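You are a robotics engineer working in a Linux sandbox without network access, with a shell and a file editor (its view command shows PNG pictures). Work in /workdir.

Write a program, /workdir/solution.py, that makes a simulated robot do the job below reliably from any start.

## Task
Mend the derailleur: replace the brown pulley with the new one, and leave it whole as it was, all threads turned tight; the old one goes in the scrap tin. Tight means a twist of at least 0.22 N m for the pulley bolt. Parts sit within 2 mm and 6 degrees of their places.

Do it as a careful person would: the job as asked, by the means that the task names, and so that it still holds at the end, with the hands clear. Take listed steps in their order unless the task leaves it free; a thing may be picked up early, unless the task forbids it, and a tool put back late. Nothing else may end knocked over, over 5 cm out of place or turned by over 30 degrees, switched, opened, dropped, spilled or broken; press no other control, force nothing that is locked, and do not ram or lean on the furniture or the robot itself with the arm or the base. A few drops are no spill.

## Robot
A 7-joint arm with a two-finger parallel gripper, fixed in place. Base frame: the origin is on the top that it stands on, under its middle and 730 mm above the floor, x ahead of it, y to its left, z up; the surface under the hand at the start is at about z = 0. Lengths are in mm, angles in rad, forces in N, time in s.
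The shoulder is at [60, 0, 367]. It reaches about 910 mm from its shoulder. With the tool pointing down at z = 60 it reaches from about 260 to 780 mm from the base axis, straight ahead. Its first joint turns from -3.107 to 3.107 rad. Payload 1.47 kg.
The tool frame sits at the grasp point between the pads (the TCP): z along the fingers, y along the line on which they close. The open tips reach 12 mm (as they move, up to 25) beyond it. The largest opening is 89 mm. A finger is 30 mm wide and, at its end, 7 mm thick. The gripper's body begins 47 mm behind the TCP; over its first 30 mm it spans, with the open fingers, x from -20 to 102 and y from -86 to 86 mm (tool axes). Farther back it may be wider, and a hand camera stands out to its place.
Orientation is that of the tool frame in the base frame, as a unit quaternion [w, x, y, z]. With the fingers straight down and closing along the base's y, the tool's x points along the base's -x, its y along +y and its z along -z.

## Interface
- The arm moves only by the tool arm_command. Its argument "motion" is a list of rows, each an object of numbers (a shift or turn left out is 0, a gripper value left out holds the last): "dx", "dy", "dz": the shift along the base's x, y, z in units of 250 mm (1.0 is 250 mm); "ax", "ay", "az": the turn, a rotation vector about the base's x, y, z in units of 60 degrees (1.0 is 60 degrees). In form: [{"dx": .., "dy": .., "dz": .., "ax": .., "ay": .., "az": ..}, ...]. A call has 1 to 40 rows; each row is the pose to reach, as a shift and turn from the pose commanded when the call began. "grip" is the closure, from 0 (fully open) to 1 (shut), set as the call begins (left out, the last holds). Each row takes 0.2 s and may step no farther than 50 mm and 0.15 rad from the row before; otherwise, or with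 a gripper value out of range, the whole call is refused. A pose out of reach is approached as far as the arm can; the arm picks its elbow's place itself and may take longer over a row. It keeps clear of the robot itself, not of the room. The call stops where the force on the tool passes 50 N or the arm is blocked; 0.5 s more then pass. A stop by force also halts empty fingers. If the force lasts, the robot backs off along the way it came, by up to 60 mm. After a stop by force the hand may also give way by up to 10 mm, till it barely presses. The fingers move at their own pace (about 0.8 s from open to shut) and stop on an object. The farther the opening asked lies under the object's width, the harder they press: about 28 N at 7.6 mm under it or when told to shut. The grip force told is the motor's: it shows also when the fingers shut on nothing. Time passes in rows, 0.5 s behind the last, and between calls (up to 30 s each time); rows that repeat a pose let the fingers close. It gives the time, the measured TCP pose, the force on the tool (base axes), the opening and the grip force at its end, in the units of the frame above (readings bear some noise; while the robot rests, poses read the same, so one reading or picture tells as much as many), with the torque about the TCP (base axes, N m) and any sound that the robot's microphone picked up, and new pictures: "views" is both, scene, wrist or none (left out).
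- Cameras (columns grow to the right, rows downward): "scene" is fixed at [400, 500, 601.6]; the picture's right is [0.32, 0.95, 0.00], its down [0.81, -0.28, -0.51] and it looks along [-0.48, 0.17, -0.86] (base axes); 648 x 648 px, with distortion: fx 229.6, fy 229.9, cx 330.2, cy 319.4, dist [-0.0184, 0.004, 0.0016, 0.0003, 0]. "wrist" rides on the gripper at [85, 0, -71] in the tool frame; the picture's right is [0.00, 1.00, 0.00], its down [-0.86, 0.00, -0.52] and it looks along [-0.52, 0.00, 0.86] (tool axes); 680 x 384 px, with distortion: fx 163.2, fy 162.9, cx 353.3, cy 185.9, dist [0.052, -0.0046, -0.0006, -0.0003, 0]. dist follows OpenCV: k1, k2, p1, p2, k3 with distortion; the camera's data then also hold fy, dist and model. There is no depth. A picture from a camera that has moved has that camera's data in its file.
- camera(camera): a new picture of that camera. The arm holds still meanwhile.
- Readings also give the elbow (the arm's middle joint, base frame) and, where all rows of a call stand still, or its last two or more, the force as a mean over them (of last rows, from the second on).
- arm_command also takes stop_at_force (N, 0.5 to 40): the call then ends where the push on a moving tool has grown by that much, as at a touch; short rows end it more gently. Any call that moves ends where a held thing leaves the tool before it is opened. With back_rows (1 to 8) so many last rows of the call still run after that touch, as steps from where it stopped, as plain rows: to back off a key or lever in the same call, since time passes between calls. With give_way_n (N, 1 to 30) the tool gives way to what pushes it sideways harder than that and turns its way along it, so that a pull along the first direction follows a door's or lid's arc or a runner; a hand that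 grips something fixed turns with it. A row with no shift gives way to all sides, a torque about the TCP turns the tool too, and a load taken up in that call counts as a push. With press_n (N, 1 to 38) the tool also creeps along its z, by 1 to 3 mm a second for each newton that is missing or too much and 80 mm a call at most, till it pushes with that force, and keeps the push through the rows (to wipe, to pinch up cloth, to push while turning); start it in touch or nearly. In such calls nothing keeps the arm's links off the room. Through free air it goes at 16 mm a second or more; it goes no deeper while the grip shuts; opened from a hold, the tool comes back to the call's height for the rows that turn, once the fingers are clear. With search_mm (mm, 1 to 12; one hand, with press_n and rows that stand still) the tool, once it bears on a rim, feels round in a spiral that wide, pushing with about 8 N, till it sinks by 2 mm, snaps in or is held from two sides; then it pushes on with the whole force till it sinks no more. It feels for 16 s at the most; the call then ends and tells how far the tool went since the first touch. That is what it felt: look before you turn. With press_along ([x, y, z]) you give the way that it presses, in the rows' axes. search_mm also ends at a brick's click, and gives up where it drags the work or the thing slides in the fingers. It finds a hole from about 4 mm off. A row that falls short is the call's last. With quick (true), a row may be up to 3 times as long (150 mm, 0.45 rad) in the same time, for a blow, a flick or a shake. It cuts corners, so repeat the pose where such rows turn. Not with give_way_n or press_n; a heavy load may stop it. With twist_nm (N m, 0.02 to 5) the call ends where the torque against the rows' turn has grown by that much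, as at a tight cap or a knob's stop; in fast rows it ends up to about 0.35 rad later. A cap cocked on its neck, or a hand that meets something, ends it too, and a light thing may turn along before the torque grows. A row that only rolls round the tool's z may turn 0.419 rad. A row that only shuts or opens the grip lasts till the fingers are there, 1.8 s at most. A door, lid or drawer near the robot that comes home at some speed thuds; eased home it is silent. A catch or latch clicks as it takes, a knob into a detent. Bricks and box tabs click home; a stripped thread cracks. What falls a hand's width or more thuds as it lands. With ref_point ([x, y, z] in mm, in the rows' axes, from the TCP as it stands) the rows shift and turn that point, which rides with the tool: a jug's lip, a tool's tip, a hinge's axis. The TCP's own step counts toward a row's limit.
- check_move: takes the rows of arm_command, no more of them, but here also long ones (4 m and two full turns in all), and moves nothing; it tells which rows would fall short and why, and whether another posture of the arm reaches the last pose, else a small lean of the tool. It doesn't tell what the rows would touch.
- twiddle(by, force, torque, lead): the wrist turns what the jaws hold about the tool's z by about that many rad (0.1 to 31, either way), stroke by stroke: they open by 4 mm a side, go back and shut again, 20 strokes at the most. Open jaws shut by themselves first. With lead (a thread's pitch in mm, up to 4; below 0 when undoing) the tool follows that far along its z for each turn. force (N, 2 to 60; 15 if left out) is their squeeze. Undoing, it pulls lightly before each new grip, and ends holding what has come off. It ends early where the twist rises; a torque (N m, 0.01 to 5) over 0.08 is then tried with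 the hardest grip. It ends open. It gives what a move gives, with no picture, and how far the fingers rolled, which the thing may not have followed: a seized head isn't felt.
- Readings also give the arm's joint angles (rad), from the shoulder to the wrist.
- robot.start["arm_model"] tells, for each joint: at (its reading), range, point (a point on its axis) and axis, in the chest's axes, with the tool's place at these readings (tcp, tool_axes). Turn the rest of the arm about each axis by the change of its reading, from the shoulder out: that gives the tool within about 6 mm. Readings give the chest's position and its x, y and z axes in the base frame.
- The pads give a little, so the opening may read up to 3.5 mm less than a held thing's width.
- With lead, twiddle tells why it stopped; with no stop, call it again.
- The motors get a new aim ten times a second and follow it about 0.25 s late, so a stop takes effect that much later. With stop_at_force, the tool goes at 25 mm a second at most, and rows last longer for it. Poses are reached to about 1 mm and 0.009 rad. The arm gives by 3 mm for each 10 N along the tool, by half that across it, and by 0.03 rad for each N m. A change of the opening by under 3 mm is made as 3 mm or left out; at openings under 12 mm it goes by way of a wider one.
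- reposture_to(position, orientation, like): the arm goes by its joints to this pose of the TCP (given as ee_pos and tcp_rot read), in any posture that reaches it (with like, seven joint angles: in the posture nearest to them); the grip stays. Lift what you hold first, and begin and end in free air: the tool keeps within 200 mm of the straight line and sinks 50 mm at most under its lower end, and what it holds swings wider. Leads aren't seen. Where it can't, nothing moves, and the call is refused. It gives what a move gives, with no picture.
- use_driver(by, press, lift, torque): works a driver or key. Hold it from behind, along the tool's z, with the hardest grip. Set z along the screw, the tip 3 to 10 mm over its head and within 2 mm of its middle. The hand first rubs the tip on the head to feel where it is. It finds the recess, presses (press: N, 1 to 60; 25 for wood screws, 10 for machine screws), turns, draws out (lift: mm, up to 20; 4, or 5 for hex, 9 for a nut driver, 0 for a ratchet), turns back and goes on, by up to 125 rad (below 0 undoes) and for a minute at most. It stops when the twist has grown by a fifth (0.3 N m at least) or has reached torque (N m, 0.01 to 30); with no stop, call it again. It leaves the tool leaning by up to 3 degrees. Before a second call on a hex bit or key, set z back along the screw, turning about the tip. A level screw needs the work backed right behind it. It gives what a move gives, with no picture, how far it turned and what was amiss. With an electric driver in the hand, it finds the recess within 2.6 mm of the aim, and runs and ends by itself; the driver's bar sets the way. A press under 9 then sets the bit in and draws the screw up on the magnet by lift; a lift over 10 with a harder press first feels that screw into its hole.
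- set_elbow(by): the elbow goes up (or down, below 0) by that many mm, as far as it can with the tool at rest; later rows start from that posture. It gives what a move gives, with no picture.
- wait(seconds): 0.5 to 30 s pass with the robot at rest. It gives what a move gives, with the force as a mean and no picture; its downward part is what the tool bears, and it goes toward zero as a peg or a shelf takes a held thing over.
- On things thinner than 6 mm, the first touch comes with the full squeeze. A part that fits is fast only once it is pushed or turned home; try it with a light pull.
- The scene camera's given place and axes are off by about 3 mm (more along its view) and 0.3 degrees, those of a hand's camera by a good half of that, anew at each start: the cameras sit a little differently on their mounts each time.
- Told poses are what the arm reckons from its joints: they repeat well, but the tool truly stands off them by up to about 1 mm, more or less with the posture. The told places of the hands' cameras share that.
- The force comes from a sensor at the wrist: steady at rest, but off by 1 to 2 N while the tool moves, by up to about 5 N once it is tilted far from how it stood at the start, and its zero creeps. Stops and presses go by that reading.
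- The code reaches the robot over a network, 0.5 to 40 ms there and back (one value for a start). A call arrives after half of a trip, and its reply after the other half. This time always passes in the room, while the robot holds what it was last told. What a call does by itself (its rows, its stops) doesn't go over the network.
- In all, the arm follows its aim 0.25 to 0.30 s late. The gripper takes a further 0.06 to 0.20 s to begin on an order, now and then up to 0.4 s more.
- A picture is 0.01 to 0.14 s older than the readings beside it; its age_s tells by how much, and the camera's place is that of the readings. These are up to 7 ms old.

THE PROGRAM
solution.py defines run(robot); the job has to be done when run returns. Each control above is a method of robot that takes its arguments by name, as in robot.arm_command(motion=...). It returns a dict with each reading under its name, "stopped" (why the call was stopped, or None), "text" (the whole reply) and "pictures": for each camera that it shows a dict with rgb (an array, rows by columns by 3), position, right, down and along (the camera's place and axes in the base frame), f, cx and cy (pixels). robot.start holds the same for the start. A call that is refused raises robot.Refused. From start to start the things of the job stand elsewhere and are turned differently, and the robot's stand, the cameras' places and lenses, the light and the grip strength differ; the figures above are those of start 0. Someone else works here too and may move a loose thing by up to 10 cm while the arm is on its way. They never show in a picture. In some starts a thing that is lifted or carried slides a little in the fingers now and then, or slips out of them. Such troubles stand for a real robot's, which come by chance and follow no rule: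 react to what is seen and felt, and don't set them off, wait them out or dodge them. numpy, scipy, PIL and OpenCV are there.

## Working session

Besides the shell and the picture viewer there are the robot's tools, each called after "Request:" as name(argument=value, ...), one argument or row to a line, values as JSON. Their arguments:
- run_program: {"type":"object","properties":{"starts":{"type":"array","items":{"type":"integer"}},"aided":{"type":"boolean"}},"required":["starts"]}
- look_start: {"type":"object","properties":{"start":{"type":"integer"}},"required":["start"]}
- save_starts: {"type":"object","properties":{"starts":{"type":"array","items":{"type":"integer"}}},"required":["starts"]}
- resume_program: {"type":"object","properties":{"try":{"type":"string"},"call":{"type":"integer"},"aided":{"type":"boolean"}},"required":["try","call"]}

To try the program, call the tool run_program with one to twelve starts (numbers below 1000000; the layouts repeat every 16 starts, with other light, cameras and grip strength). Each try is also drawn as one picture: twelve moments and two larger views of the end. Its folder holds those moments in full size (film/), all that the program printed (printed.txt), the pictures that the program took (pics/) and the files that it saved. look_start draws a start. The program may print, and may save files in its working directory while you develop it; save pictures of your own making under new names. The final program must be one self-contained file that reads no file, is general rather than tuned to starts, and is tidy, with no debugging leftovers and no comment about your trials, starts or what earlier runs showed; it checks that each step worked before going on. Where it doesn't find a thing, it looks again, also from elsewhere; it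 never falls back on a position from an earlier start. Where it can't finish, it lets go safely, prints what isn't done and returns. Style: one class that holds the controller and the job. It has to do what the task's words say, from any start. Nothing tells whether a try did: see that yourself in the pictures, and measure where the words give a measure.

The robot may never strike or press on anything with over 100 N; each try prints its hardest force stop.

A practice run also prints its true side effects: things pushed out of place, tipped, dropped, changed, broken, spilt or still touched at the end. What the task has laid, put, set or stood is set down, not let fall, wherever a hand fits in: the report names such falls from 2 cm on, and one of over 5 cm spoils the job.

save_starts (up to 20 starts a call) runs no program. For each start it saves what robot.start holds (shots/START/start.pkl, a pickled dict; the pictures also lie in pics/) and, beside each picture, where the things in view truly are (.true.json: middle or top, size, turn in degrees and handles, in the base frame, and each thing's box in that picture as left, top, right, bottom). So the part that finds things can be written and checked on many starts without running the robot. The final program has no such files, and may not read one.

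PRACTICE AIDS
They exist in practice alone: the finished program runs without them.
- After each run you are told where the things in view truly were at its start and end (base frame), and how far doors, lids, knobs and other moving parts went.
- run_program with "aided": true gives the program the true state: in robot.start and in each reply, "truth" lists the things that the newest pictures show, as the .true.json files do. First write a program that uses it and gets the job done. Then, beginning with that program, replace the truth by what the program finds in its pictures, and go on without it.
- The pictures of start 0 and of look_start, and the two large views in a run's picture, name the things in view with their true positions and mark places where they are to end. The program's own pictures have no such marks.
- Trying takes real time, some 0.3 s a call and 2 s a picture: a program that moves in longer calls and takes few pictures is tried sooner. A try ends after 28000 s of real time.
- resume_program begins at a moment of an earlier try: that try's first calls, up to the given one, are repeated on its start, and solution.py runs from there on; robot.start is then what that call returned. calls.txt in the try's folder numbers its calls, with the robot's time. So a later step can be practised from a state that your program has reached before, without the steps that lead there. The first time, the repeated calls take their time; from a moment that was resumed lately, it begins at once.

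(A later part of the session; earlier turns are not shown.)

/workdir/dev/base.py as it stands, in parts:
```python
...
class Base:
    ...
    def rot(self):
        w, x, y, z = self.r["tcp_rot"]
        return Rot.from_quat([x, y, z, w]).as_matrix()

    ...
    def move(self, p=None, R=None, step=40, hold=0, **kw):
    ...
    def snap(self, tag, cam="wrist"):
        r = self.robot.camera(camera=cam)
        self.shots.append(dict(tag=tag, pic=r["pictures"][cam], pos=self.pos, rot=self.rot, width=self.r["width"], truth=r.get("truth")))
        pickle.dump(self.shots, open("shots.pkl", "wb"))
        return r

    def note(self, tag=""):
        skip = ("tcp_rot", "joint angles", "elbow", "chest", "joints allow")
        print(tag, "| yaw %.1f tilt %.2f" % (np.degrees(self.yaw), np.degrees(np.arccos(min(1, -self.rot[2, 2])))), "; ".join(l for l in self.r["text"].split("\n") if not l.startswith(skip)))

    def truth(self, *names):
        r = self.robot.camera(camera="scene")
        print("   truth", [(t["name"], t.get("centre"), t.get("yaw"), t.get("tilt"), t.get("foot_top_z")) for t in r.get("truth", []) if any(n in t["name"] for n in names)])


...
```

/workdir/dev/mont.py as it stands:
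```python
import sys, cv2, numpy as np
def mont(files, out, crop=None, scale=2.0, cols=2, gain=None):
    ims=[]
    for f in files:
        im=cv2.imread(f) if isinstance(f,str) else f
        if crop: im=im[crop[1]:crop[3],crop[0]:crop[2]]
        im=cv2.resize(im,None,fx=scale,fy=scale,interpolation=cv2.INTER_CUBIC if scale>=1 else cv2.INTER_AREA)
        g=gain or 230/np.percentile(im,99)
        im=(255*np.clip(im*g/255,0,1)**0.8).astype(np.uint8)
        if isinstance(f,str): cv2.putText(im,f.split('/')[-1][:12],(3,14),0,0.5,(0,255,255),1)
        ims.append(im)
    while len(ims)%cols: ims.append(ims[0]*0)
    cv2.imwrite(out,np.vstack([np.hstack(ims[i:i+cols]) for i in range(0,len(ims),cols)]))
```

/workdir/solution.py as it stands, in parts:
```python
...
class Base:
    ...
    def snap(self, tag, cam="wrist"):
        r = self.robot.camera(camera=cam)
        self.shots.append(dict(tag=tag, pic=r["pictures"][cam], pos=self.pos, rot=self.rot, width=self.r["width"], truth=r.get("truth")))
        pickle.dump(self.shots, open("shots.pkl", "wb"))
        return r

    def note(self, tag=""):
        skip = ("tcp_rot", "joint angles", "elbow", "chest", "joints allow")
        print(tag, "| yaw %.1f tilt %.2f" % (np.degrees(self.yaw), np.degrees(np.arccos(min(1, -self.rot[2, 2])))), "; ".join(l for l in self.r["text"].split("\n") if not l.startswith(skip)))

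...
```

Request:
run_program(
  starts=[6],
  aided=true,
)

```text
start 6: the program ran to its end; ended at 47 s after 28 calls; force stops 0; side effects: wm key is still touched; picture: runs/004_start6/film.png
truly, at the start (base frame, mm): black pulley middle [268.0, 524.0, 68.0], turned 135.0 degrees; new pulley middle [194.0, 739.0, 23.0], turned 135.0 degrees; cage plate middle [244.0, 548.0, 77.0], turned 135.0 degrees; pulley bolt middle [268.0, 524.0, 70.0], turned 135.0 degrees; pulley bolt middle [220.0, 572.0, 70.0], turned 135.0 degrees; brown pulley middle [220.0, 572.0, 68.0], turned 135.0 degrees; scrap tin top [456.0, 449.0, 13.0], turned 135.0 degrees; clamped derailleur middle [249.0, 518.0, 38.0], turned 135.0 degrees; derailleur leaflet middle [158.0, 258.0, 133.0], turned 140.0 degrees; tee handle hex key middle [82.0, 669.0, 58.0], turned 135.0 degrees; repair board middle [272.0, 576.0, 22.0], turned 135.0 degrees; scrap tin middle [456.0, 449.0, 21.0], turned 135.0 degrees
truly, at the end (base frame, mm): black pulley middle [268.0, 524.0, 68.0], turned 135.0 degrees; new pulley middle [194.0, 739.0, 23.0], turned 135.0 degrees; cage plate middle [244.0, 548.0, 77.0], turned 135.0 degrees; pulley bolt middle [268.0, 524.0, 70.0], turned 135.0 degrees; pulley bolt middle [220.0, 572.0, 70.0], turned 145.0 degrees; brown pulley middle [220.0, 572.0, 68.0], turned 135.0 degrees; scrap tin top [456.0, 449.0, 13.0], turned 135.0 degrees; tee handle hex key middle [220.0, 572.0, 122.0], turned -2.0 degrees; clamped derailleur middle [249.0, 518.0, 38.0], turned 135.0 degrees; repair board middle [272.0, 576.0, 22.0], turned 135.0 degrees; scrap tin middle [456.0, 449.0, 21.0], turned 135.0 degrees; derailleur leaflet middle [158.0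, 258.0, 133.0], turned 140.0 degrees
.0 tilt 0.47 t: 10.8; ee_pos: [83.6, 669.8, 150.1]; force: [0.2, -0.2, -0.4]; moment: [0.03, 0.04, 0.0]; width: 39.5; finger_force: 0.0
dx -0.5 | yaw 135.0 tilt 0.47 t: 11.5; ee_pos: [83.6, 669.8, 150.1]; force: [0.2, -0.1, -0.5]; moment: [0.02, 0.03, 0.0]; width: 39.5; finger_force: 0.0
at key | yaw 135.0 tilt 0.00 t: 12.6; ee_pos: [81.8, 669.8, 103.1]; force: [0.4, -0.3, -0.2]; moment: [0.04, 0.05, 0.0]; width: 39.5; finger_force: 0.1
at key | yaw 135.0 tilt 0.11 t: 13.3; ee_pos: [82.5, 668.9, 104.8]; force: [0.0, 0.0, -0.2]; moment: [-0.01, 0.0, -0.01]; width: 39.5; finger_force: 0.1
grip | yaw 135.0 tilt 0.00 t: 14.7; ee_pos: [82.4, 668.8, 104.6]; force: [-0.1, 0.1, 0.1]; mean force: [0.0, 0.02, -0.14]; moment: [-0.03, 0.0, -0.01]; width: 16.1; finger_force: 23.1
lift | yaw 135.0 tilt 0.11 t: 16.2; ee_pos: [82.4, 668.8, 155.1]; force: [0.3, -0.1, -0.3]; moment: [0.02, 0.04, 0.0]; width: 16.1; finger_force: 22.6
lift | yaw 135.5 tilt 0.41 t: 17.7; ee_pos: [82.4, 669.1, 193.8]; force: [0.4, 0.1, -0.2]; moment: [-0.02, 0.06, 0.01]; width: 16.1; finger_force: 23.0
[{'name': 'tee handle hex key', 'centre': [82.0, 669.0, 147.0], 'size': [68.0, 16.0, 90.0], 'yaw': 136.0, 'tilt': 1, 'foot_top_z': [102.0, 193.0]}]
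over | yaw 134.6 tilt 0.11 t: 20.0; ee_pos: [219.0, 572.5, 195.2]; force: [0.1, -0.2, -0.4]; moment: [0.03, 0.02, -0.01]; width: 16.1; finger_force: 22.9
over | yaw 135.1 tilt 0.11 t: 20.8; ee_pos: [220.1, 572.6, 177.8]; force: [0.1, -0.3, -0.3]; moment: [0.04, 0.02, -0.01]; width: 16.1; finger_force: 22.4
over | yaw 135.1 tilt 0.11 t: 21.5; ee_pos: [220.8, 571.5, 176.5]; force: [0.3, -0.2, -0.3]; moment: [0.03, 0.05, 0.0]; width: 16.1; finger_force: 22.9
   truth [('pulley bolt', [268.0, 524.0, 70.0], 135.0, 0, [61.0, 80.0]), ('pulley bolt', [220.0, 572.0, 70.0], 135.0, 0, [61.0, 80.0]), ('tee handle hex key', [220.0, 572.0, 130.0], 135.0, 1, [85.0, 175.0])]
driver | yaw -2.1 tilt 0.47 t: 47.3; ee_pos: [220.0, 572.4, 168.0]; force: [0.2, -0.3, 0.8]; moment: [-0.01, 0.07, 0.0]; width: 16.1; finger_force: 22.5; turned: -0.07; stopped: the grip bears no more twist
dict_keys(['stopped', 'text', 't', 'ee_pos', 'tcp_rot', 'force', 'moment', 'width', 'finger_force', 'joint angles', 'elbow', 'chest position', 'chest axes', 'turned', 'truth', 'pictures'])
   truth [('pulley bolt', [268.0, 524.0, 70.0], 135.0, 0, [61.0, 80.0]), ('pulley bolt', [220.0, 572.0, 70.0], 145.0, 0, [61.0, 80.0]), ('tee handle hex key', [220.0, 572.0, 122.0], -2.0, 1, [76.0, 167.0])]
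```

```bash
cd /workdir; head -11 runs/004_start6/printed.txt; cat runs/004_start6/calls.txt | tr '\n' ';'; python3 -c "
import sys,glob; sys.path.insert(0,'dev')
from mont import *
f=sorted(glob.glob('runs/004_start6/pics/*wrist.png')); print(f)
mont(f[1:],'v/a.png',crop=(270,100,440,280),scale=3.2,cols=3)
"
```

```text
over key | yaw 135.0 tilt 0.23 t: 4.9; ee_pos: [81.5, 669.5, 150.4]; force: [0.4, -0.2, 0.0]; moment: [0.04, 0.05, 0.0]; width: 39.5; finger_force: 0.1
fix [ 82.4 669.5   0. ] | yaw 135.0 tilt 0.23 t: 5.7; ee_pos: [82.9, 669.3, 150.5]; force: [0.4, 0.0, -0.2]; moment: [0.01, 0.07, 0.0]; width: 39.5; finger_force: 0.0
fix [ 82.4 669.5   0. ] | yaw 135.0 tilt 0.32 t: 6.4; ee_pos: [82.7, 669.3, 149.5]; force: [0.4, -0.2, -0.2]; moment: [0.04, 0.06, 0.0]; width: 39.5; finger_force: 0.0
fix [ 82.4 669.5   0. ] | yaw 135.0 tilt 0.47 t: 7.1; ee_pos: [82.4, 670.0, 150.3]; force: [0.0, -0.1, -0.4]; moment: [0.03, 0.01, 0.0]; width: 39.5; finger_force: 0.0
dx 0.2 | yaw 135.0 tilt 0.47 t: 7.8; ee_pos: [82.3, 669.9, 150.1]; force: [0.2, -0.1, -0.4]; moment: [0.02, 0.03, 0.01]; width: 39.5; finger_force: 0.0
dx 0.2 | yaw 135.0 tilt 0.47 t: 8.6; ee_pos: [82.3, 669.9, 150.2]; force: [0.2, -0.1, -0.6]; moment: [0.03, 0.03, 0.0]; width: 39.5; finger_force: 0.1
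dx 0.5 | yaw 135.0 tilt 0.47 t: 9.3; ee_pos: [83.8, 669.8, 150.2]; force: [0.2, -0.1, -0.4]; moment: [0.03, 0.03, -0.01]; width: 39.5; finger_force: 0.1
dx 0.5 | yaw 135.0 tilt 0.47 t: 10.0; ee_pos: [83.6, 669.8, 150.1]; force: [0.0, -0.1, -0.4]; moment: [0.01, 0.01, -0.01]; width: 39.5; finger_force: 0.1
dx -0.2 | yaw 135.0 tilt 0.47 t: 10.8; ee_pos: [83.6, 669.8, 150.1]; force: [0.2, -0.2, -0.4]; moment: [0.03, 0.04, 0.0]; width: 39.5; finger_force: 0.0
dx -0.5 | yaw 135.0 tilt 0.47 t: 11.5; ee_pos: [83.6, 669.8, 150.1]; force: [0.2, -0.1, -0.5]; moment: [0.02, 0.03, 0.0]; width: 39.5; finger_force: 0.0
at key | yaw 135.0 tilt 0.00 t: 12.6; ee_pos: [81.8, 669.8, 103.1]; force: [0.4, -0.3, -0.2]; moment: [0.04, 0.05, 0.0]; width: 39.5; finger_force: 0.1
1 1.1 s arm_command;2 3.0 s arm_command;3 4.9 s arm_command;4 5.7 s arm_command;5 6.4 s arm_command;6 7.1 s arm_command;7 7.8 s arm_command;8 8.6 s arm_command;9 9.3 s arm_command;10 10.0 s arm_command;11 10.8 s arm_command;12 11.5 s arm_command;13 12.6 s arm_command;14 13.3 s arm_command;15 13.3 s camera;16 14.7 s arm_command;17 14.7 s camera;18 16.2 s arm_command;19 17.7 s arm_command;20 17.7 s camera;21 20.0 s arm_command;22 20.8 s arm_command;23 21.5 s arm_command;24 21.5 s camera;25 21.5 s camera;26 47.3 s use_driver;27 47.3 s camera;28 47.3 s camera;['runs/004_start6/pics/000_wrist.png', 'runs/004_start6/pics/017_wrist.png', 'runs/004_start6/pics/019_wrist.png', 'runs/004_start6/pics/023_wrist.png', 'runs/004_start6/pics/028_wrist.png', 'runs/004_start6/pics/032_wrist.png']
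```

View /workdir/v/a.png

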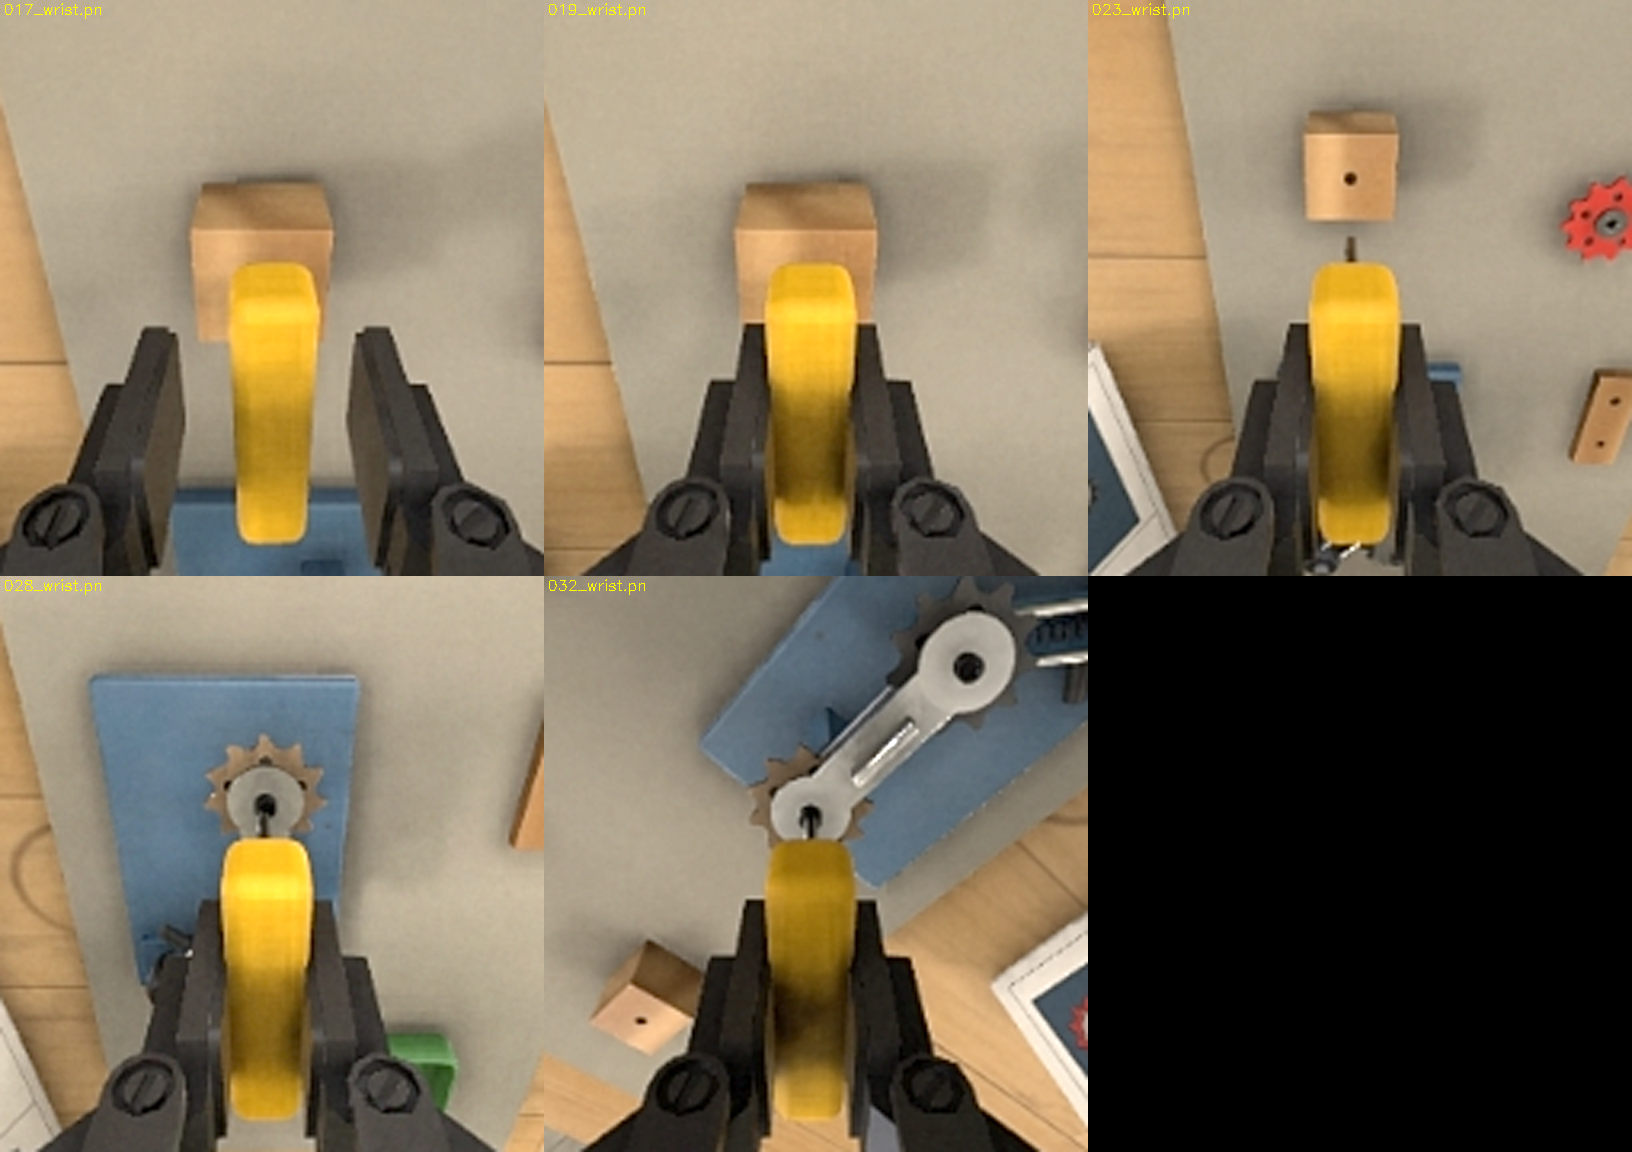

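```bash
cd /workdir; cat dev/base.py > solution.py; cat >> solution.py <<'EOF'


def run(robot):
    b = Base(robot)
    b.r = robot.wait(seconds=0.5); b.note("wait")
    for i in range(3):
        b.r = robot.use_driver(by=-14, press=10, lift=5, torque=2.0); b.note("driver")
        print(b.r["joint angles"])
        b.truth("key", "bolt")
    b.snap("after")
EOF
```

```text
(no output)
```

Request:
resume_program(
  try="004_start6",
  call=26,
  aided=true,
)

```text
start 6: the program ran to its end; ended at 166 s after 8 calls; force stops 0; side effects: wm key is still touched; picture: runs/005_start6/film.png
truly, at the start (base frame, mm): black pulley middle [268.0, 524.0, 68.0], turned 135.0 degrees; new pulley middle [194.0, 739.0, 23.0], turned 135.0 degrees; cage plate middle [244.0, 548.0, 77.0], turned 135.0 degrees; pulley bolt middle [268.0, 524.0, 70.0], turned 135.0 degrees; pulley bolt middle [220.0, 572.0, 70.0], turned 135.0 degrees; brown pulley middle [220.0, 572.0, 68.0], turned 135.0 degrees; scrap tin top [456.0, 449.0, 13.0], turned 135.0 degrees; clamped derailleur middle [249.0, 518.0, 38.0], turned 135.0 degrees; derailleur leaflet middle [158.0, 258.0, 133.0], turned 140.0 degrees; tee handle hex key middle [82.0, 669.0, 58.0], turned 135.0 degrees; repair board middle [272.0, 576.0, 22.0], turned 135.0 degrees; scrap tin middle [456.0, 449.0, 21.0], turned 135.0 degrees
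truly, at the end (base frame, mm): black pulley middle [268.0, 524.0, 68.0], turned 135.0 degrees; new pulley middle [194.0, 739.0, 23.0], turned 135.0 degrees; cage plate middle [244.0, 548.0, 77.0], turned 135.0 degrees; pulley bolt middle [268.0, 524.0, 70.0], turned 135.0 degrees; pulley bolt middle [220.0, 572.0, 74.0], turned -148.0 degrees; brown pulley middle [220.0, 572.0, 68.0], turned 135.0 degrees; scrap tin top [456.0, 449.0, 13.0], turned 135.0 degrees; tee handle hex key middle [219.0, 570.0, 131.0], turned -119.0 degrees; clamped derailleur middle [249.0, 518.0, 38.0], turned 135.0 degrees; repair board middle [272.0, 576.0, 22.0], turned 135.0 degrees; scrap tin middle [456.0, 449.0, 21.0], turned 135.0 degrees; derailleur leaflet middle [158.0, 258.0, 133.0], turned 140.0 degrees
wait | yaw -1.9 tilt 0.34 t: 48.3; ee_pos: [219.7, 572.4, 168.1]; force: [0.4, -0.2, 0.2]; mean force: [0.22, -0.28, 0.57]; moment: [-0.04, 0.06, 0.0]; width: 16.1; finger_force: 23.0
driver | yaw -115.4 tilt 0.70 t: 97.4; ee_pos: [220.4, 573.1, 175.6]; force: [0.2, 0.1, -0.5]; moment: [-0.01, 0.02, 0.0]; width: 16.1; finger_force: 22.7; turned: -13.648
[0.684, 0.763, 0.785, 1.635, -0.621, 1.016, -2.595]
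   truth [('pulley bolt', [268.0, 524.0, 70.0], 135.0, 0, [61.0, 80.0]), ('pulley bolt', [220.0, 572.0, 72.0], -139.0, 0, [63.0, 82.0]), ('tee handle hex key', [220.0, 572.0, 129.0], -115.0, 0, [84.0, 175.0])]
driver | yaw -111.0 tilt 0.72 t: 143.9; ee_pos: [219.6, 571.6, 176.0]; force: [0.1, 0.0, -0.1]; moment: [0.0, 0.02, -0.01]; width: 16.1; finger_force: 22.8; turned: -13.02
[0.609, 0.82, 0.897, 1.63, -0.719, 1.063, -2.62]
   truth [('pulley bolt', [268.0, 524.0, 70.0], 135.0, 0, [61.0, 80.0]), ('pulley bolt', [220.0, 572.0, 74.0], -140.0, 0, [64.0, 83.0]), ('tee handle hex key', [219.0, 571.0, 130.0], -111.0, 0, [85.0, 175.0])]
driver | yaw -119.1 tilt 0.36 t: 165.5; ee_pos: [219.7, 570.5, 176.5]; force: [0.2, -0.3, -0.2]; moment: [0.04, 0.03, 0.0]; width: 16.1; finger_force: 23.2; turned: -6.37; stopped: it comes no further out
[0.606, 0.808, 0.892, 1.644, -0.714, 1.049, -2.482]
   truth [('pulley bolt', [268.0, 524.0, 70.0], 135.0, 0, [61.0, 80.0]), ('pulley bolt', [220.0, 572.0, 74.0], -148.0, 0, [64.0, 83.0]), ('tee handle hex key', [219.0, 570.0, 131.0], -119.0, 1, [85.0, 176.0])]
```

```bash
cd /workdir; cat dev/base.py > solution.py; cat >> solution.py <<'EOF'


def run(robot):
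    b = Base(robot)
    b.move(b.pos + 20 * Z)
    def p(tag):
        print(tag, b.r["ee_pos"], b.r["joint angles"], np.round(np.degrees(b.rot[:2, 2]), 2))
    p("0")
    for key, sg, n in (("dx", 1, 10), ("dx", -1, 10), ("dz", 1, 8), ("dy", 1, 8)):
        for i in range(n):
            b.r = robot.arm_command(motion=[{key: sg * 0.3 / 250}]); p("%s %d" % (key, sg))
    for i in range(3):
        b.r = robot.arm_command(motion=[dict(dz=5 / 250), {}]); p("updown")
    b.r = robot.wait(seconds=5); p("wait")
    for i in range(3):
        b.r = robot.arm_command(motion=[dict(dx=3 / 250), dict(dx=-2 / 250), dict(dx=1 / 250), {}]); p("wiggle")
EOF
```

```text
(no output)
```

Request:
resume_program(
  try="004_start6",
  call=23,
)

```text
start 6: the program ran to its end; ended at 61 s after 44 calls; force stops 0; side effects: wm key is still touched; picture: runs/006_start6/film.png
truly, at the start (base frame, mm): black pulley middle [268.0, 524.0, 68.0], turned 135.0 degrees; new pulley middle [194.0, 739.0, 23.0], turned 135.0 degrees; cage plate middle [244.0, 548.0, 77.0], turned 135.0 degrees; pulley bolt middle [268.0, 524.0, 70.0], turned 135.0 degrees; pulley bolt middle [220.0, 572.0, 70.0], turned 135.0 degrees; brown pulley middle [220.0, 572.0, 68.0], turned 135.0 degrees; scrap tin top [456.0, 449.0, 13.0], turned 135.0 degrees; clamped derailleur middle [249.0, 518.0, 38.0], turned 135.0 degrees; derailleur leaflet middle [158.0, 258.0, 133.0], turned 140.0 degrees; tee handle hex key middle [82.0, 669.0, 58.0], turned 135.0 degrees; repair board middle [272.0, 576.0, 22.0], turned 135.0 degrees; scrap tin middle [456.0, 449.0, 21.0], turned 135.0 degrees
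truly, at the end (base frame, mm): black pulley middle [268.0, 524.0, 68.0], turned 135.0 degrees; new pulley middle [194.0, 739.0, 23.0], turned 135.0 degrees; cage plate middle [244.0, 548.0, 77.0], turned 135.0 degrees; pulley bolt middle [268.0, 524.0, 70.0], turned 135.0 degrees; pulley bolt middle [220.0, 572.0, 70.0], turned 135.0 degrees; brown pulley middle [220.0, 572.0, 68.0], turned 135.0 degrees; scrap tin top [456.0, 449.0, 13.0], turned 135.0 degrees; tee handle hex key middle [220.0, 575.0, 152.0], turned 135.0 degrees; clamped derailleur middle [249.0, 518.0, 38.0], turned 135.0 degrees; repair board middle [272.0, 576.0, 22.0], turned 135.0 degrees; scrap tin middle [456.0, 449.0, 21.0], turned 135.0 degrees; derailleur leaflet middle [158.0, 258.0, 133.0], turned 140.0 degrees
21.9, 571.9, 196.4] [1.22, 0.555, 0.091, 1.669, -0.058, 0.92, -1.028] [-0.11  0.04]
dx -1 [220.2, 572.1, 197.4] [1.222, 0.552, 0.091, 1.669, -0.059, 0.922, -1.025] [-0.11  0.04]
dx -1 [220.4, 572.0, 197.2] [1.222, 0.553, 0.091, 1.669, -0.058, 0.922, -1.025] [-0.11  0.04]
dx -1 [220.4, 572.0, 197.2] [1.222, 0.553, 0.091, 1.669, -0.058, 0.922, -1.025] [-0.11  0.04]
dz 1 [220.4, 572.0, 197.2] [1.222, 0.553, 0.091, 1.669, -0.058, 0.922, -1.025] [-0.11  0.04]
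dz 1 [220.4, 572.0, 197.2] [1.222, 0.553, 0.091, 1.669, -0.058, 0.922, -1.025] [-0.11  0.04]
dz 1 [220.4, 572.0, 197.2] [1.222, 0.553, 0.091, 1.669, -0.058, 0.922, -1.025] [-0.11  0.04]
dz 1 [220.4, 572.0, 197.9] [1.222, 0.552, 0.091, 1.669, -0.058, 0.923, -1.025] [-0.11  0.04]
dz 1 [220.4, 572.0, 197.8] [1.222, 0.552, 0.091, 1.669, -0.058, 0.923, -1.025] [-0.11  0.04]
dz 1 [220.4, 572.0, 197.8] [1.222, 0.552, 0.091, 1.669, -0.058, 0.923, -1.025] [-0.11  0.04]
dz 1 [220.7, 572.1, 198.8] [1.22, 0.55, 0.091, 1.667, -0.058, 0.925, -1.025] [-0.11  0.04]
dz 1 [220.6, 572.1, 198.7] [1.22, 0.55, 0.091, 1.667, -0.058, 0.925, -1.025] [-0.11  0.04]
dy 1 [220.6, 572.1, 198.7] [1.22, 0.55, 0.091, 1.667, -0.058, 0.925, -1.025] [-0.11  0.04]
dy 1 [220.7, 572.1, 198.7] [1.22, 0.55, 0.091, 1.667, -0.058, 0.925, -1.025] [-0.11  0.04]
dy 1 [219.5, 572.8, 198.9] [1.222, 0.552, 0.093, 1.665, -0.059, 0.927, -1.023] [-0.11  0.04]
dy 1 [219.6, 572.8, 198.9] [1.222, 0.552, 0.091, 1.665, -0.059, 0.927, -1.023] [-0.11  0.04]
dy 1 [220.5, 573.3, 198.6] [1.222, 0.555, 0.091, 1.66, -0.059, 0.927, -1.025] [-0.11  0.04]
dy 1 [220.4, 573.3, 198.8] [1.222, 0.555, 0.091, 1.66, -0.059, 0.927, -1.025] [-0.11  0.04]
dy 1 [220.4, 573.3, 198.8] [1.222, 0.555, 0.091, 1.66, -0.059, 0.927, -1.025] [-0.11  0.04]
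dy 1 [219.5, 574.3, 199.6] [1.223, 0.555, 0.093, 1.656, -0.059, 0.93, -1.023] [-0.11  0.04]
updown [220.4, 574.6, 199.3] [1.222, 0.559, 0.093, 1.653, -0.059, 0.932, -1.023] [-0.11  0.04]
updown [220.4, 574.0, 199.0] [1.22, 0.557, 0.094, 1.656, -0.061, 0.93, -1.023] [-0.11  0.04]
updown [220.9, 574.4, 199.2] [1.218, 0.559, 0.096, 1.653, -0.061, 0.932, -1.023] [-0.11  0.04]
wait [220.8, 574.4, 199.4] [1.218, 0.557, 0.096, 1.655, -0.061, 0.932, -1.023] [-0.11  0.04]
wiggle [220.7, 574.2, 198.8] [1.218, 0.559, 0.096, 1.655, -0.063, 0.93, -1.023] [-0.11  0.04]
wiggle [220.5, 574.3, 199.3] [1.216, 0.557, 0.098, 1.655, -0.063, 0.93, -1.021] [-0.11  0.04]
wiggle [220.5, 574.2, 198.8] [1.216, 0.559, 0.098, 1.656, -0.063, 0.93, -1.021] [-0.11  0.04]
```

```bash
cd /workdir; cat runs/006_start6/printed.txt
```

```text
0 [220.6, 572.0, 196.6] [1.222, 0.553, 0.091, 1.669, -0.058, 0.92, -1.025] [-0.11  0.04]
dx 1 [220.6, 572.1, 196.7] [1.222, 0.553, 0.089, 1.669, -0.058, 0.92, -1.025] [-0.11  0.04]
dx 1 [220.6, 572.0, 196.6] [1.222, 0.553, 0.089, 1.669, -0.058, 0.92, -1.025] [-0.11  0.04]
dx 1 [220.6, 572.0, 196.6] [1.222, 0.553, 0.089, 1.669, -0.058, 0.92, -1.025] [-0.11  0.04]
dx 1 [222.0, 571.9, 196.5] [1.22, 0.555, 0.089, 1.667, -0.058, 0.92, -1.028] [-0.11  0.04]
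dx 1 [221.8, 572.0, 196.5] [1.22, 0.555, 0.089, 1.669, -0.058, 0.92, -1.028] [-0.11  0.04]
dx 1 [221.8, 572.0, 196.5] [1.22, 0.555, 0.089, 1.667, -0.058, 0.92, -1.028] [-0.11  0.04]
dx 1 [221.8, 572.0, 196.5] [1.22, 0.555, 0.089, 1.667, -0.058, 0.92, -1.028] [-0.11  0.04]
dx 1 [223.6, 571.6, 196.4] [1.218, 0.555, 0.089, 1.667, -0.058, 0.922, -1.03] [-0.11  0.04]
dx 1 [223.5, 571.7, 196.4] [1.218, 0.557, 0.089, 1.667, -0.058, 0.922, -1.03] [-0.11  0.04]
dx 1 [223.5, 571.7, 196.4] [1.218, 0.555, 0.089, 1.667, -0.058, 0.922, -1.03] [-0.11  0.04]
dx -1 [223.5, 571.7, 196.4] [1.218, 0.555, 0.089, 1.667, -0.058, 0.922, -1.03] [-0.11  0.04]
dx -1 [223.5, 571.7, 196.4] [1.218, 0.555, 0.089, 1.667, -0.058, 0.922, -1.03] [-0.11  0.04]
dx -1 [221.8, 571.9, 196.3] [1.22, 0.555, 0.091, 1.669, -0.058, 0.92, -1.026] [-0.11  0.04]
dx -1 [221.9, 571.9, 196.4] [1.22, 0.555, 0.091, 1.669, -0.058, 0.92, -1.028] [-0.11  0.04]
dx -1 [221.9, 571.9, 196.4] [1.22, 0.555, 0.091, 1.669, -0.058, 0.92, -1.028] [-0.11  0.04]
dx -1 [221.9, 571.9, 196.4] [1.22, 0.555, 0.091, 1.669, -0.058, 0.92, -1.028] [-0.11  0.04]
dx -1 [221.9, 571.9, 196.4] [1.22, 0.555, 0.091, 1.669, -0.058, 0.92, -1.028] [-0.11  0.04]
dx -1 [220.2, 572.1, 197.4] [1.222, 0.552, 0.091, 1.669, -0.059, 0.922, -1.025] [-0.11  0.04]
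dx -1 [220.4, 572.0, 197.2] [1.222, 0.553, 0.091, 1.669, -0.058, 0.922, -1.025] [-0.11  0.04]
dx -1 [220.4, 572.0, 197.2] [1.222, 0.553, 0.091, 1.669, -0.058, 0.922, -1.025] [-0.11  0.04]
dz 1 [220.4, 572.0, 197.2] [1.222, 0.553, 0.091, 1.669, -0.058, 0.922, -1.025] [-0.11  0.04]
dz 1 [220.4, 572.0, 197.2] [1.222, 0.553, 0.091, 1.669, -0.058, 0.922, -1.025] [-0.11  0.04]
dz 1 [220.4, 572.0, 197.2] [1.222, 0.553, 0.091, 1.669, -0.058, 0.922, -1.025] [-0.11  0.04]
dz 1 [220.4, 572.0, 197.9] [1.222, 0.552, 0.091, 1.669, -0.058, 0.923, -1.025] [-0.11  0.04]
dz 1 [220.4, 572.0, 197.8] [1.222, 0.552, 0.091, 1.669, -0.058, 0.923, -1.025] [-0.11  0.04]
dz 1 [220.4, 572.0, 197.8] [1.222, 0.552, 0.091, 1.669, -0.058, 0.923, -1.025] [-0.11  0.04]
dz 1 [220.7, 572.1, 198.8] [1.22, 0.55, 0.091, 1.667, -0.058, 0.925, -1.025] [-0.11  0.04]
dz 1 [220.6, 572.1, 198.7] [1.22, 0.55, 0.091, 1.667, -0.058, 0.925, -1.025] [-0.11  0.04]
dy 1 [220.6, 572.1, 198.7] [1.22, 0.55, 0.091, 1.667, -0.058, 0.925, -1.025] [-0.11  0.04]
dy 1 [220.7, 572.1, 198.7] [1.22, 0.55, 0.091, 1.667, -0.058, 0.925, -1.025] [-0.11  0.04]
dy 1 [219.5, 572.8, 198.9] [1.222, 0.552, 0.093, 1.665, -0.059, 0.927, -1.023] [-0.11  0.04]
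dy 1 [219.6, 572.8, 198.9] [1.222, 0.552, 0.091, 1.665, -0.059, 0.927, -1.023] [-0.11  0.04]
dy 1 [220.5, 573.3, 198.6] [1.222, 0.555, 0.091, 1.66, -0.059, 0.927, -1.025] [-0.11  0.04]
dy 1 [220.4, 573.3, 198.8] [1.222, 0.555, 0.091, 1.66, -0.059, 0.927, -1.025] [-0.11  0.04]
dy 1 [220.4, 573.3, 198.8] [1.222, 0.555, 0.091, 1.66, -0.059, 0.927, -1.025] [-0.11  0.04]
dy 1 [219.5, 574.3, 199.6] [1.223, 0.555, 0.093, 1.656, -0.059, 0.93, -1.023] [-0.11  0.04]
updown [220.4, 574.6, 199.3] [1.222, 0.559, 0.093, 1.653, -0.059, 0.932, -1.023] [-0.11  0.04]
updown [220.4, 574.0, 199.0] [1.22, 0.557, 0.094, 1.656, -0.061, 0.93, -1.023] [-0.11  0.04]
updown [220.9, 574.4, 199.2] [1.218, 0.559, 0.096, 1.653, -0.061, 0.932, -1.023] [-0.11  0.04]
wait [220.8, 574.4, 199.4] [1.218, 0.557, 0.096, 1.655, -0.061, 0.932, -1.023] [-0.11  0.04]
wiggle [220.7, 574.2, 198.8] [1.218, 0.559, 0.096, 1.655, -0.063, 0.93, -1.023] [-0.11  0.04]
wiggle [220.5, 574.3, 199.3] [1.216, 0.557, 0.098, 1.655, -0.063, 0.93, -1.021] [-0.11  0.04]
wiggle [220.5, 574.2, 198.8] [1.216, 0.559, 0.098, 1.656, -0.063, 0.93, -1.021] [-0.11  0.04]
```

```bash
cd /workdir; tail -9 runs/005_start6/calls.txt | tr '\n' ';'; cat > dev/base.py <<'EOF'
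import pickle
import numpy as np
from scipy.spatial.transform import Rotation as Rot

u = np.array([-1, 1, 0]) / 2 ** .5
v = np.array([1, 1, 0]) / 2 ** .5
Z = np.array([0, 0, 1.0])
rad = np.radians


def down(yaw):
    c, s = np.cos(yaw), np.sin(yaw)
    return np.array([[c, s, 0], [s, -c, 0], [0, 0, -1.0]])


def wrap(a):
    return (a + np.pi) % (2 * np.pi) - np.pi


def turn(rv):
    return Rot.from_rotvec(rv).as_matrix()


def reach(w):
    return 12 - 42.04 + np.sqrt(55 ** 2 - (35.47 - (89 - w) / 2) ** 2)


class Base:
    def __init__(self, robot):
        self.robot = robot
        self.r = robot.start
        if "ee_pos" not in self.r:
            self.r = robot.wait(seconds=0.5)
        self.shots = []
        self.sync()

    def sync(self):
        self.ap, self.aR = self.pos, self.rot

    @property
    def pos(self):
        return np.array(self.r["ee_pos"], float)

    @property
    def rot(self):
        w, x, y, z = self.r["tcp_rot"]
        return Rot.from_quat([x, y, z, w]).as_matrix()

    @property
    def yaw(self):
        R = self.rot
        return np.arctan2(R[1, 0] + R[0, 1], R[0, 0] - R[1, 1])

    def rows(self, poses, **kw):
        rows = []
        for p, R in poses:
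            a, b = (p - self.ap) / 250, Rot.from_matrix(R @ self.aR.T).as_rotvec() / rad(60)
            rows.append({k: float(x) for k, x in zip(("dx", "dy", "dz", "ax", "ay", "az"), (*a, *b))})
        self.r = self.robot.arm_command(motion=rows, **kw)
        self.ap, self.aR = poses[-1]
        if self.r["stopped"] or "press_n" in kw or "give_way_n" in kw or np.linalg.norm(self.pos - self.ap) > 4:
            self.sync()
        return self.r

    def move(self, p=None, R=None, step=40, hold=0, **kw):
        p = self.ap if p is None else np.array(p, float)
        R = self.aR if R is None else R
        d = p - self.ap
        rv = Rot.from_matrix(R @ self.aR.T).as_rotvec()
        n = int(max(1, np.ceil(np.linalg.norm(d) / step), np.ceil(np.linalg.norm(rv) / 0.14)))
        return self.rows([(self.ap + d * k / n, turn(rv * k / n) @ self.aR) for k in list(range(1, n + 1)) + [n] * hold], **kw)

    def travel(self, p, R, **kw):
        p = np.array(p, float)
        j7 = self.r["joint angles"][6]
        now = -j7 + wrap(self.yaw - np.arctan2(self.ap[1], self.ap[0] - 60) + j7)
        goal = wrap(np.arctan2(R[1, 0] + R[0, 1], R[0, 0] - R[1, 1]) - np.arctan2(p[1], p[0] - 60))
        if abs(goal - now) > 2.2:
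            self.move((p + self.ap) / 2, turn(Z * (goal - now) / 2) @ self.aR, **kw)
        return self.move(p, R, **kw)

    def settle(self, p, R, tol=0.3):
        p = np.array(p, float)
        for i in range(5):
            if i:
                self.ap = self.ap + (self.pos - self.ap) * (1 if i == 1 else 0.6)
                self.aR = turn(Rot.from_matrix(self.rot @ self.aR.T).as_rotvec() * 0.8) @ self.aR
                self.rows([(p + 3 * Z, R), (p, R)])
            else:
                self.move(p, R)
            if np.linalg.norm((self.pos - p)[:2]) < tol and Rot.from_matrix(R @ self.rot.T).magnitude() < 0.005:
                break
        print("   settle", i, np.round(self.pos - p, 1))

    def grip(self, width, **kw):
        self.r = self.robot.arm_command(motion=[{}], grip=float(np.clip(1 - width / 89.0, 0, 1)), **kw)
        return self.r

    def call(self, name, **kw):
        self.r = getattr(self.robot, name)(**kw)
        if name != "wait":
            self.sync()
        self.note(name)

    def snap(self, tag, cam="wrist"):
        r = self.robot.camera(camera=cam)
        self.shots.append(dict(tag=tag, pic=r["pictures"][cam], pos=self.pos, rot=self.rot, width=self.r["width"], truth=r.get("truth")))
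        pickle.dump(self.shots, open("shots.pkl", "wb"))
        return r

    def note(self, tag=""):
        skip = ("tcp_rot", "joint angles", "elbow", "chest", "joints allow", "moment" if tag[:1] != "M" else "zz")
        print(tag, "| yaw %.1f tilt %.2f" % (np.degrees(self.yaw), np.degrees(np.arccos(min(1, -self.rot[2, 2])))), "; ".join(l for l in self.r["text"].split("\n") if not l.startswith(skip)).replace("ee_pos", "p").replace("finger_force", "ff"))

    def truth(self, *names):
        r = self.robot.camera(camera="scene")
        print("   truth", [(t["name"][:9], t.get("centre"), t.get("yaw"), t.get("tilt"), t.get("foot_top_z")) for t in r.get("truth", []) if any(n in t["name"] for n in names)])
EOF
cat dev/base.py > solution.py; cat >> solution.py <<'EOF'


def run(robot):
    b = Base(robot)
    C = np.array([244.0, 548.2, 0])
    K = C + 200 * u - 30 * v
    R = down(rad(135))
    b.move(b.pos + 20 * Z)
    B = C - 34 * u
    b.travel(B + 195 * Z, R)
    b.settle(B + 177 * Z, R)
    for i in range(5):
        b.call("use_driver", by=-40, press=10, lift=5, torque=2.0)
        b.truth("bolt")
        if "no further" in str(b.r["stopped"]):
            break
    b.move(b.pos + 25 * Z)
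    b.travel(K + 200 * Z, R)
    b.settle(K + 142 * Z, R)
    b.snap("key over hole")
    b.move(K + 104 * Z, R, stop_at_force=5); b.note("key in")
    b.grip(40); b.note("open")
    b.move(K + 160 * Z)
    b.truth("key")
    B = C + 34 * u
    b.move(B + 160 * Z, grip=1 - 22 / 89)
    b.settle(B + 125 * Z, R)
    b.snap("over bolt")
    b.settle(B + (76.5 + reach(8)) * Z, R)
    b.snap("at bolt")
    b.grip(0); b.note("grip bolt")
    b.snap("gripped bolt")
    b.move(b.ap + 6 * Z, step=2, stop_at_force=4, hold=2); b.note("lift")
    b.truth("bolt")
EOF
```

```text
26 47.3 s use_driver;27 48.3 s wait;28 97.4 s use_driver;29 97.4 s camera;30 143.9 s use_driver;31 143.9 s camera;32 165.5 s use_driver;33 165.5 s camera;34 165.6 s camera;
```

Request:
resume_program(
  try="005_start6",
  call=32,
  aided=true,
)

```text
start 6: the program ran to its end; ended at 337 s after 38 calls; force stops 0; side effects: wm bolt1 is still touched; picture: runs/007_start6/film.png
truly, at the start (base frame, mm): black pulley middle [268.0, 524.0, 68.0], turned 135.0 degrees; new pulley middle [194.0, 739.0, 23.0], turned 135.0 degrees; cage plate middle [244.0, 548.0, 77.0], turned 135.0 degrees; pulley bolt middle [268.0, 524.0, 70.0], turned 135.0 degrees; pulley bolt middle [220.0, 572.0, 70.0], turned 135.0 degrees; brown pulley middle [220.0, 572.0, 68.0], turned 135.0 degrees; scrap tin top [456.0, 449.0, 13.0], turned 135.0 degrees; clamped derailleur middle [249.0, 518.0, 38.0], turned 135.0 degrees; derailleur leaflet middle [158.0, 258.0, 133.0], turned 140.0 degrees; tee handle hex key middle [82.0, 669.0, 58.0], turned 135.0 degrees; repair board middle [272.0, 576.0, 22.0], turned 135.0 degrees; scrap tin middle [456.0, 449.0, 21.0], turned 135.0 degrees
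truly, at the end (base frame, mm): black pulley middle [268.0, 524.0, 68.0], turned 135.0 degrees; new pulley middle [194.0, 739.0, 23.0], turned 135.0 degrees; cage plate middle [244.0, 548.0, 77.0], turned 135.0 degrees; pulley bolt middle [268.0, 524.0, 74.0], turned 76.0 degrees; pulley bolt middle [220.0, 572.0, 79.0], turned -148.0 degrees; brown pulley middle [220.0, 572.0, 68.0], turned 135.0 degrees; scrap tin top [456.0, 449.0, 13.0], turned 135.0 degrees; clamped derailleur middle [249.0, 518.0, 38.0], turned 135.0 degrees; repair board middle [272.0, 577.0, 22.0], turned 135.0 degrees; scrap tin middle [456.0, 449.0, 21.0], turned 135.0 degrees; tee handle hex key middle [-50.0, 699.0, 16.0], turned -27.0 degrees; derailleur leaflet middle [158.0, 258.0, 133.0], turned 140.0 degrees
   settle 4 [-0.1  0.3 -0.2]
use_driver | yaw 117.7 tilt 1.44 t: 204.7; p: [267.9, 522.8, 167.6]; force: [-0.2, 0.1, 0.6]; width: 16.1; ff: 23.0; turned: -0.07; stopped: the grip bears no more twist
   truth [('pulley bo', [220.0, 572.0, 74.0], -148.0, 0, [64.0, 83.0])]
use_driver | yaw -114.1 tilt 0.36 t: 258.9; p: [268.9, 523.5, 175.3]; force: [0.0, -0.4, -0.6]; width: 16.1; ff: 22.9; turned: -14.923
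   truth [('pulley bo', [220.0, 572.0, 74.0], -148.0, 0, [64.0, 83.0])]
use_driver | yaw -133.6 tilt 1.04 t: 314.2; p: [268.2, 522.4, 176.3]; force: [0.3, 0.1, -0.1]; width: 16.1; ff: 23.0; turned: -15.9; stopped: it comes no further out
   truth [('pulley bo', [220.0, 572.0, 74.0], -148.0, 0, [64.0, 83.0])]
   settle 4 [-0.1 -0.3  0.2]
key in | yaw 134.8 tilt 0.26 t: 324.1; p: [81.1, 668.2, 134.5]; force: [0.3, -0.8, 0.5]; width: 16.1; ff: 22.9; stopped in row 1: the force on the tool changed by as much as was asked; the commanded pose now lies on the row's line, as far along as the tool got
open | yaw 134.8 tilt 0.26 t: 325.2; p: [82.0, 668.8, 134.4]; force: [0.3, -0.3, 0.1]; mean force: [0.26, -0.36, 0.35]; width: 39.5; ff: 0.2; heard: thud
   truth [('tee handl', [-50.0, 699.0, 16.0], -27.0, 93, [0.0, 32.0])]
   settle 4 [ 0.4 -0.   0. ]
   settle 0 [-0.1  0.3  0.4]
grip bolt | yaw 135.0 tilt 0.11 t: 335.9; p: [219.8, 572.4, 101.5]; force: [0.4, 0.1, 0.4]; mean force: [0.26, -0.06, 0.12]; width: 8.0; ff: 22.8
lift | yaw 135.0 tilt 0.11 t: 337.4; p: [219.8, 572.5, 107.0]; force: [0.2, 0.0, 0.1]; mean force: [0.15, -0.03, 0.1]; width: 8.0; ff: 22.8
   truth [('pulley bo', [268.0, 524.0, 74.0], 76.0, 0, [64.0, 83.0]), ('pulley bo', [220.0, 572.0, 79.0], -148.0, 0, [70.0, 89.0])]
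```

```bash
cd /workdir; tail -40 runs/007_start6/calls.txt | tr '\n' ';'; python3 -c "
import sys,glob; sys.path.insert(0,'dev')
from mont import *
f=sorted(glob.glob('runs/007_start6/pics/*wrist.png')); print(f)
mont(f[-4:],'v/a.png',crop=(300,130,410,250),scale=4.4,cols=4)
"
```

```text
31 143.9 s camera;32 165.5 s use_driver;33 166.3 s arm_command;34 169.6 s arm_command;35 170.3 s arm_command;36 171.2 s arm_command;37 172.2 s arm_command;38 173.3 s arm_command;39 174.2 s arm_command;40 204.7 s use_driver;41 204.7 s camera;42 258.9 s use_driver;43 258.9 s camera;44 314.2 s use_driver;45 314.2 s camera;46 314.9 s arm_command;47 317.9 s arm_command;48 318.9 s arm_command;49 320.0 s arm_command;50 321.0 s arm_command;51 321.9 s arm_command;52 322.8 s arm_command;53 322.8 s camera;54 324.1 s arm_command;55 325.2 s arm_command;56 326.1 s arm_command;57 326.1 s camera;58 327.8 s arm_command;59 329.3 s arm_command;60 330.2 s arm_command;61 332.1 s arm_command;62 333.1 s arm_command;63 334.0 s arm_command;64 334.0 s camera;65 334.8 s arm_command;66 334.8 s camera;67 335.9 s arm_command;68 335.9 s camera;69 337.4 s arm_command;70 337.4 s camera;['runs/007_start6/pics/067_wrist.png', 'runs/007_start6/pics/078_wrist.png', 'runs/007_start6/pics/080_wrist.png', 'runs/007_start6/pics/082_wrist.png']
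```

View /workdir/v/a.png

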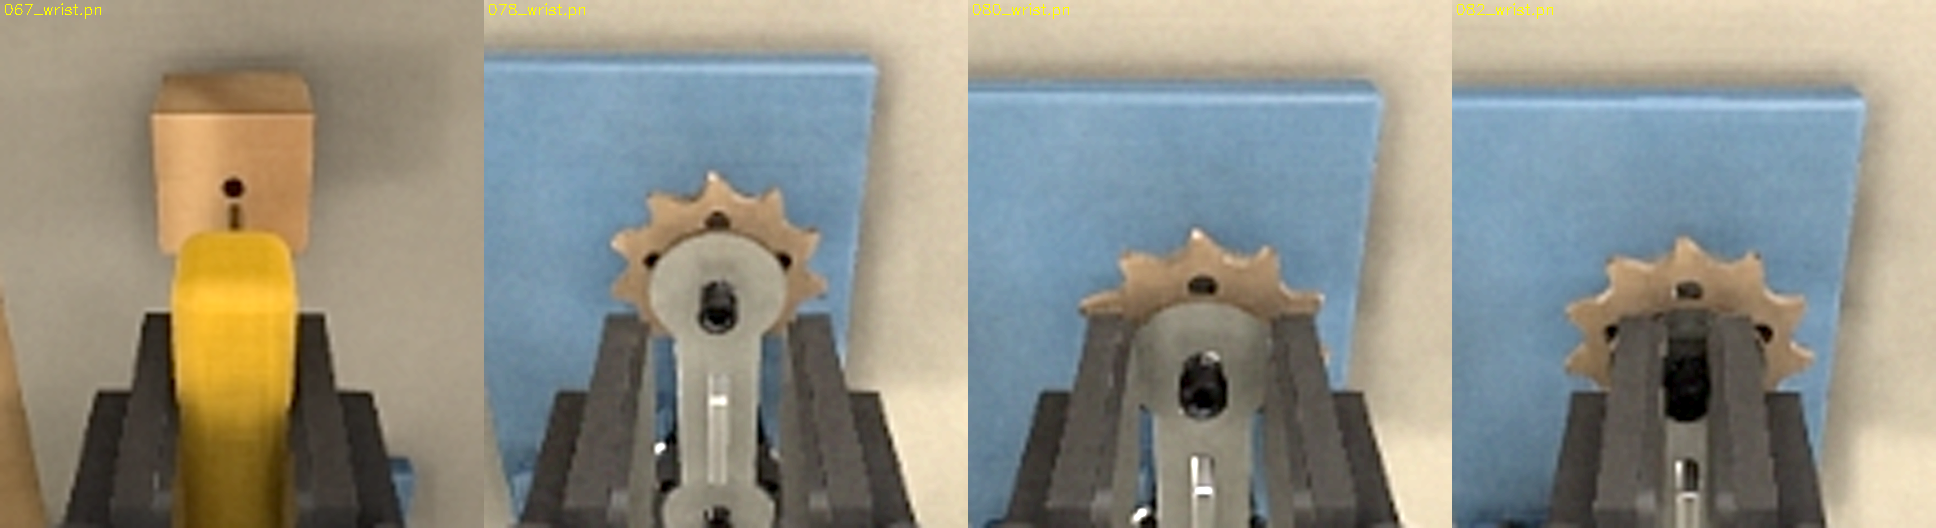

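```bash
cd /workdir; cat dev/base.py > solution.py; cat >> solution.py <<'EOF'


def run(robot):
    b = Base(robot)
    C = np.array([244.0, 548.2, 0])
    K = C + 200 * u - 30 * v
    R = down(rad(135))
    b.rows([(b.ap, b.aR)] * 3, press_n=6, search_mm=3); b.note("search")
    b.truth("key")
    b.snap("searched")
    if b.pos[2] > 131:
        return
    b.move([*b.ap[:2], 103], stop_at_force=5); b.note("key in")
    b.grip(40); b.note("open")
    b.move(K + 160 * Z)
    b.truth("key")
    for s, h in ((1, 40), (-1, 0)):
        B = C + s * 34 * u
        b.move(B + 160 * Z, grip=1 - 22 / 89)
        b.settle(B + (77 + reach(8)) * Z, R)
        b.grip(0); b.note("grip bolt")
        b.move(b.ap + 25 * Z, step=5); b.note("lift")
        b.snap("lifted bolt")
        H = C + h * u + 140 * v
        b.move(H + 130 * Z)
        b.settle(H + 62 * Z, R)
        b.snap("over rack")
        b.move(H + 44 * Z, stop_at_force=2); b.note("in rack")
        b.truth("bolt")
        if b.pos[2] > 54:
            b.rows([(b.ap, b.aR)] * 3, press_n=4, search_mm=3); b.note("search")
            b.truth("bolt")
        b.snap("in rack")
        if b.pos[2] > 54:
            return
        b.grip(22); b.note("open")
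        b.move(H + 130 * Z)
        b.truth("bolt")
EOF
```

```text
(no output)
```

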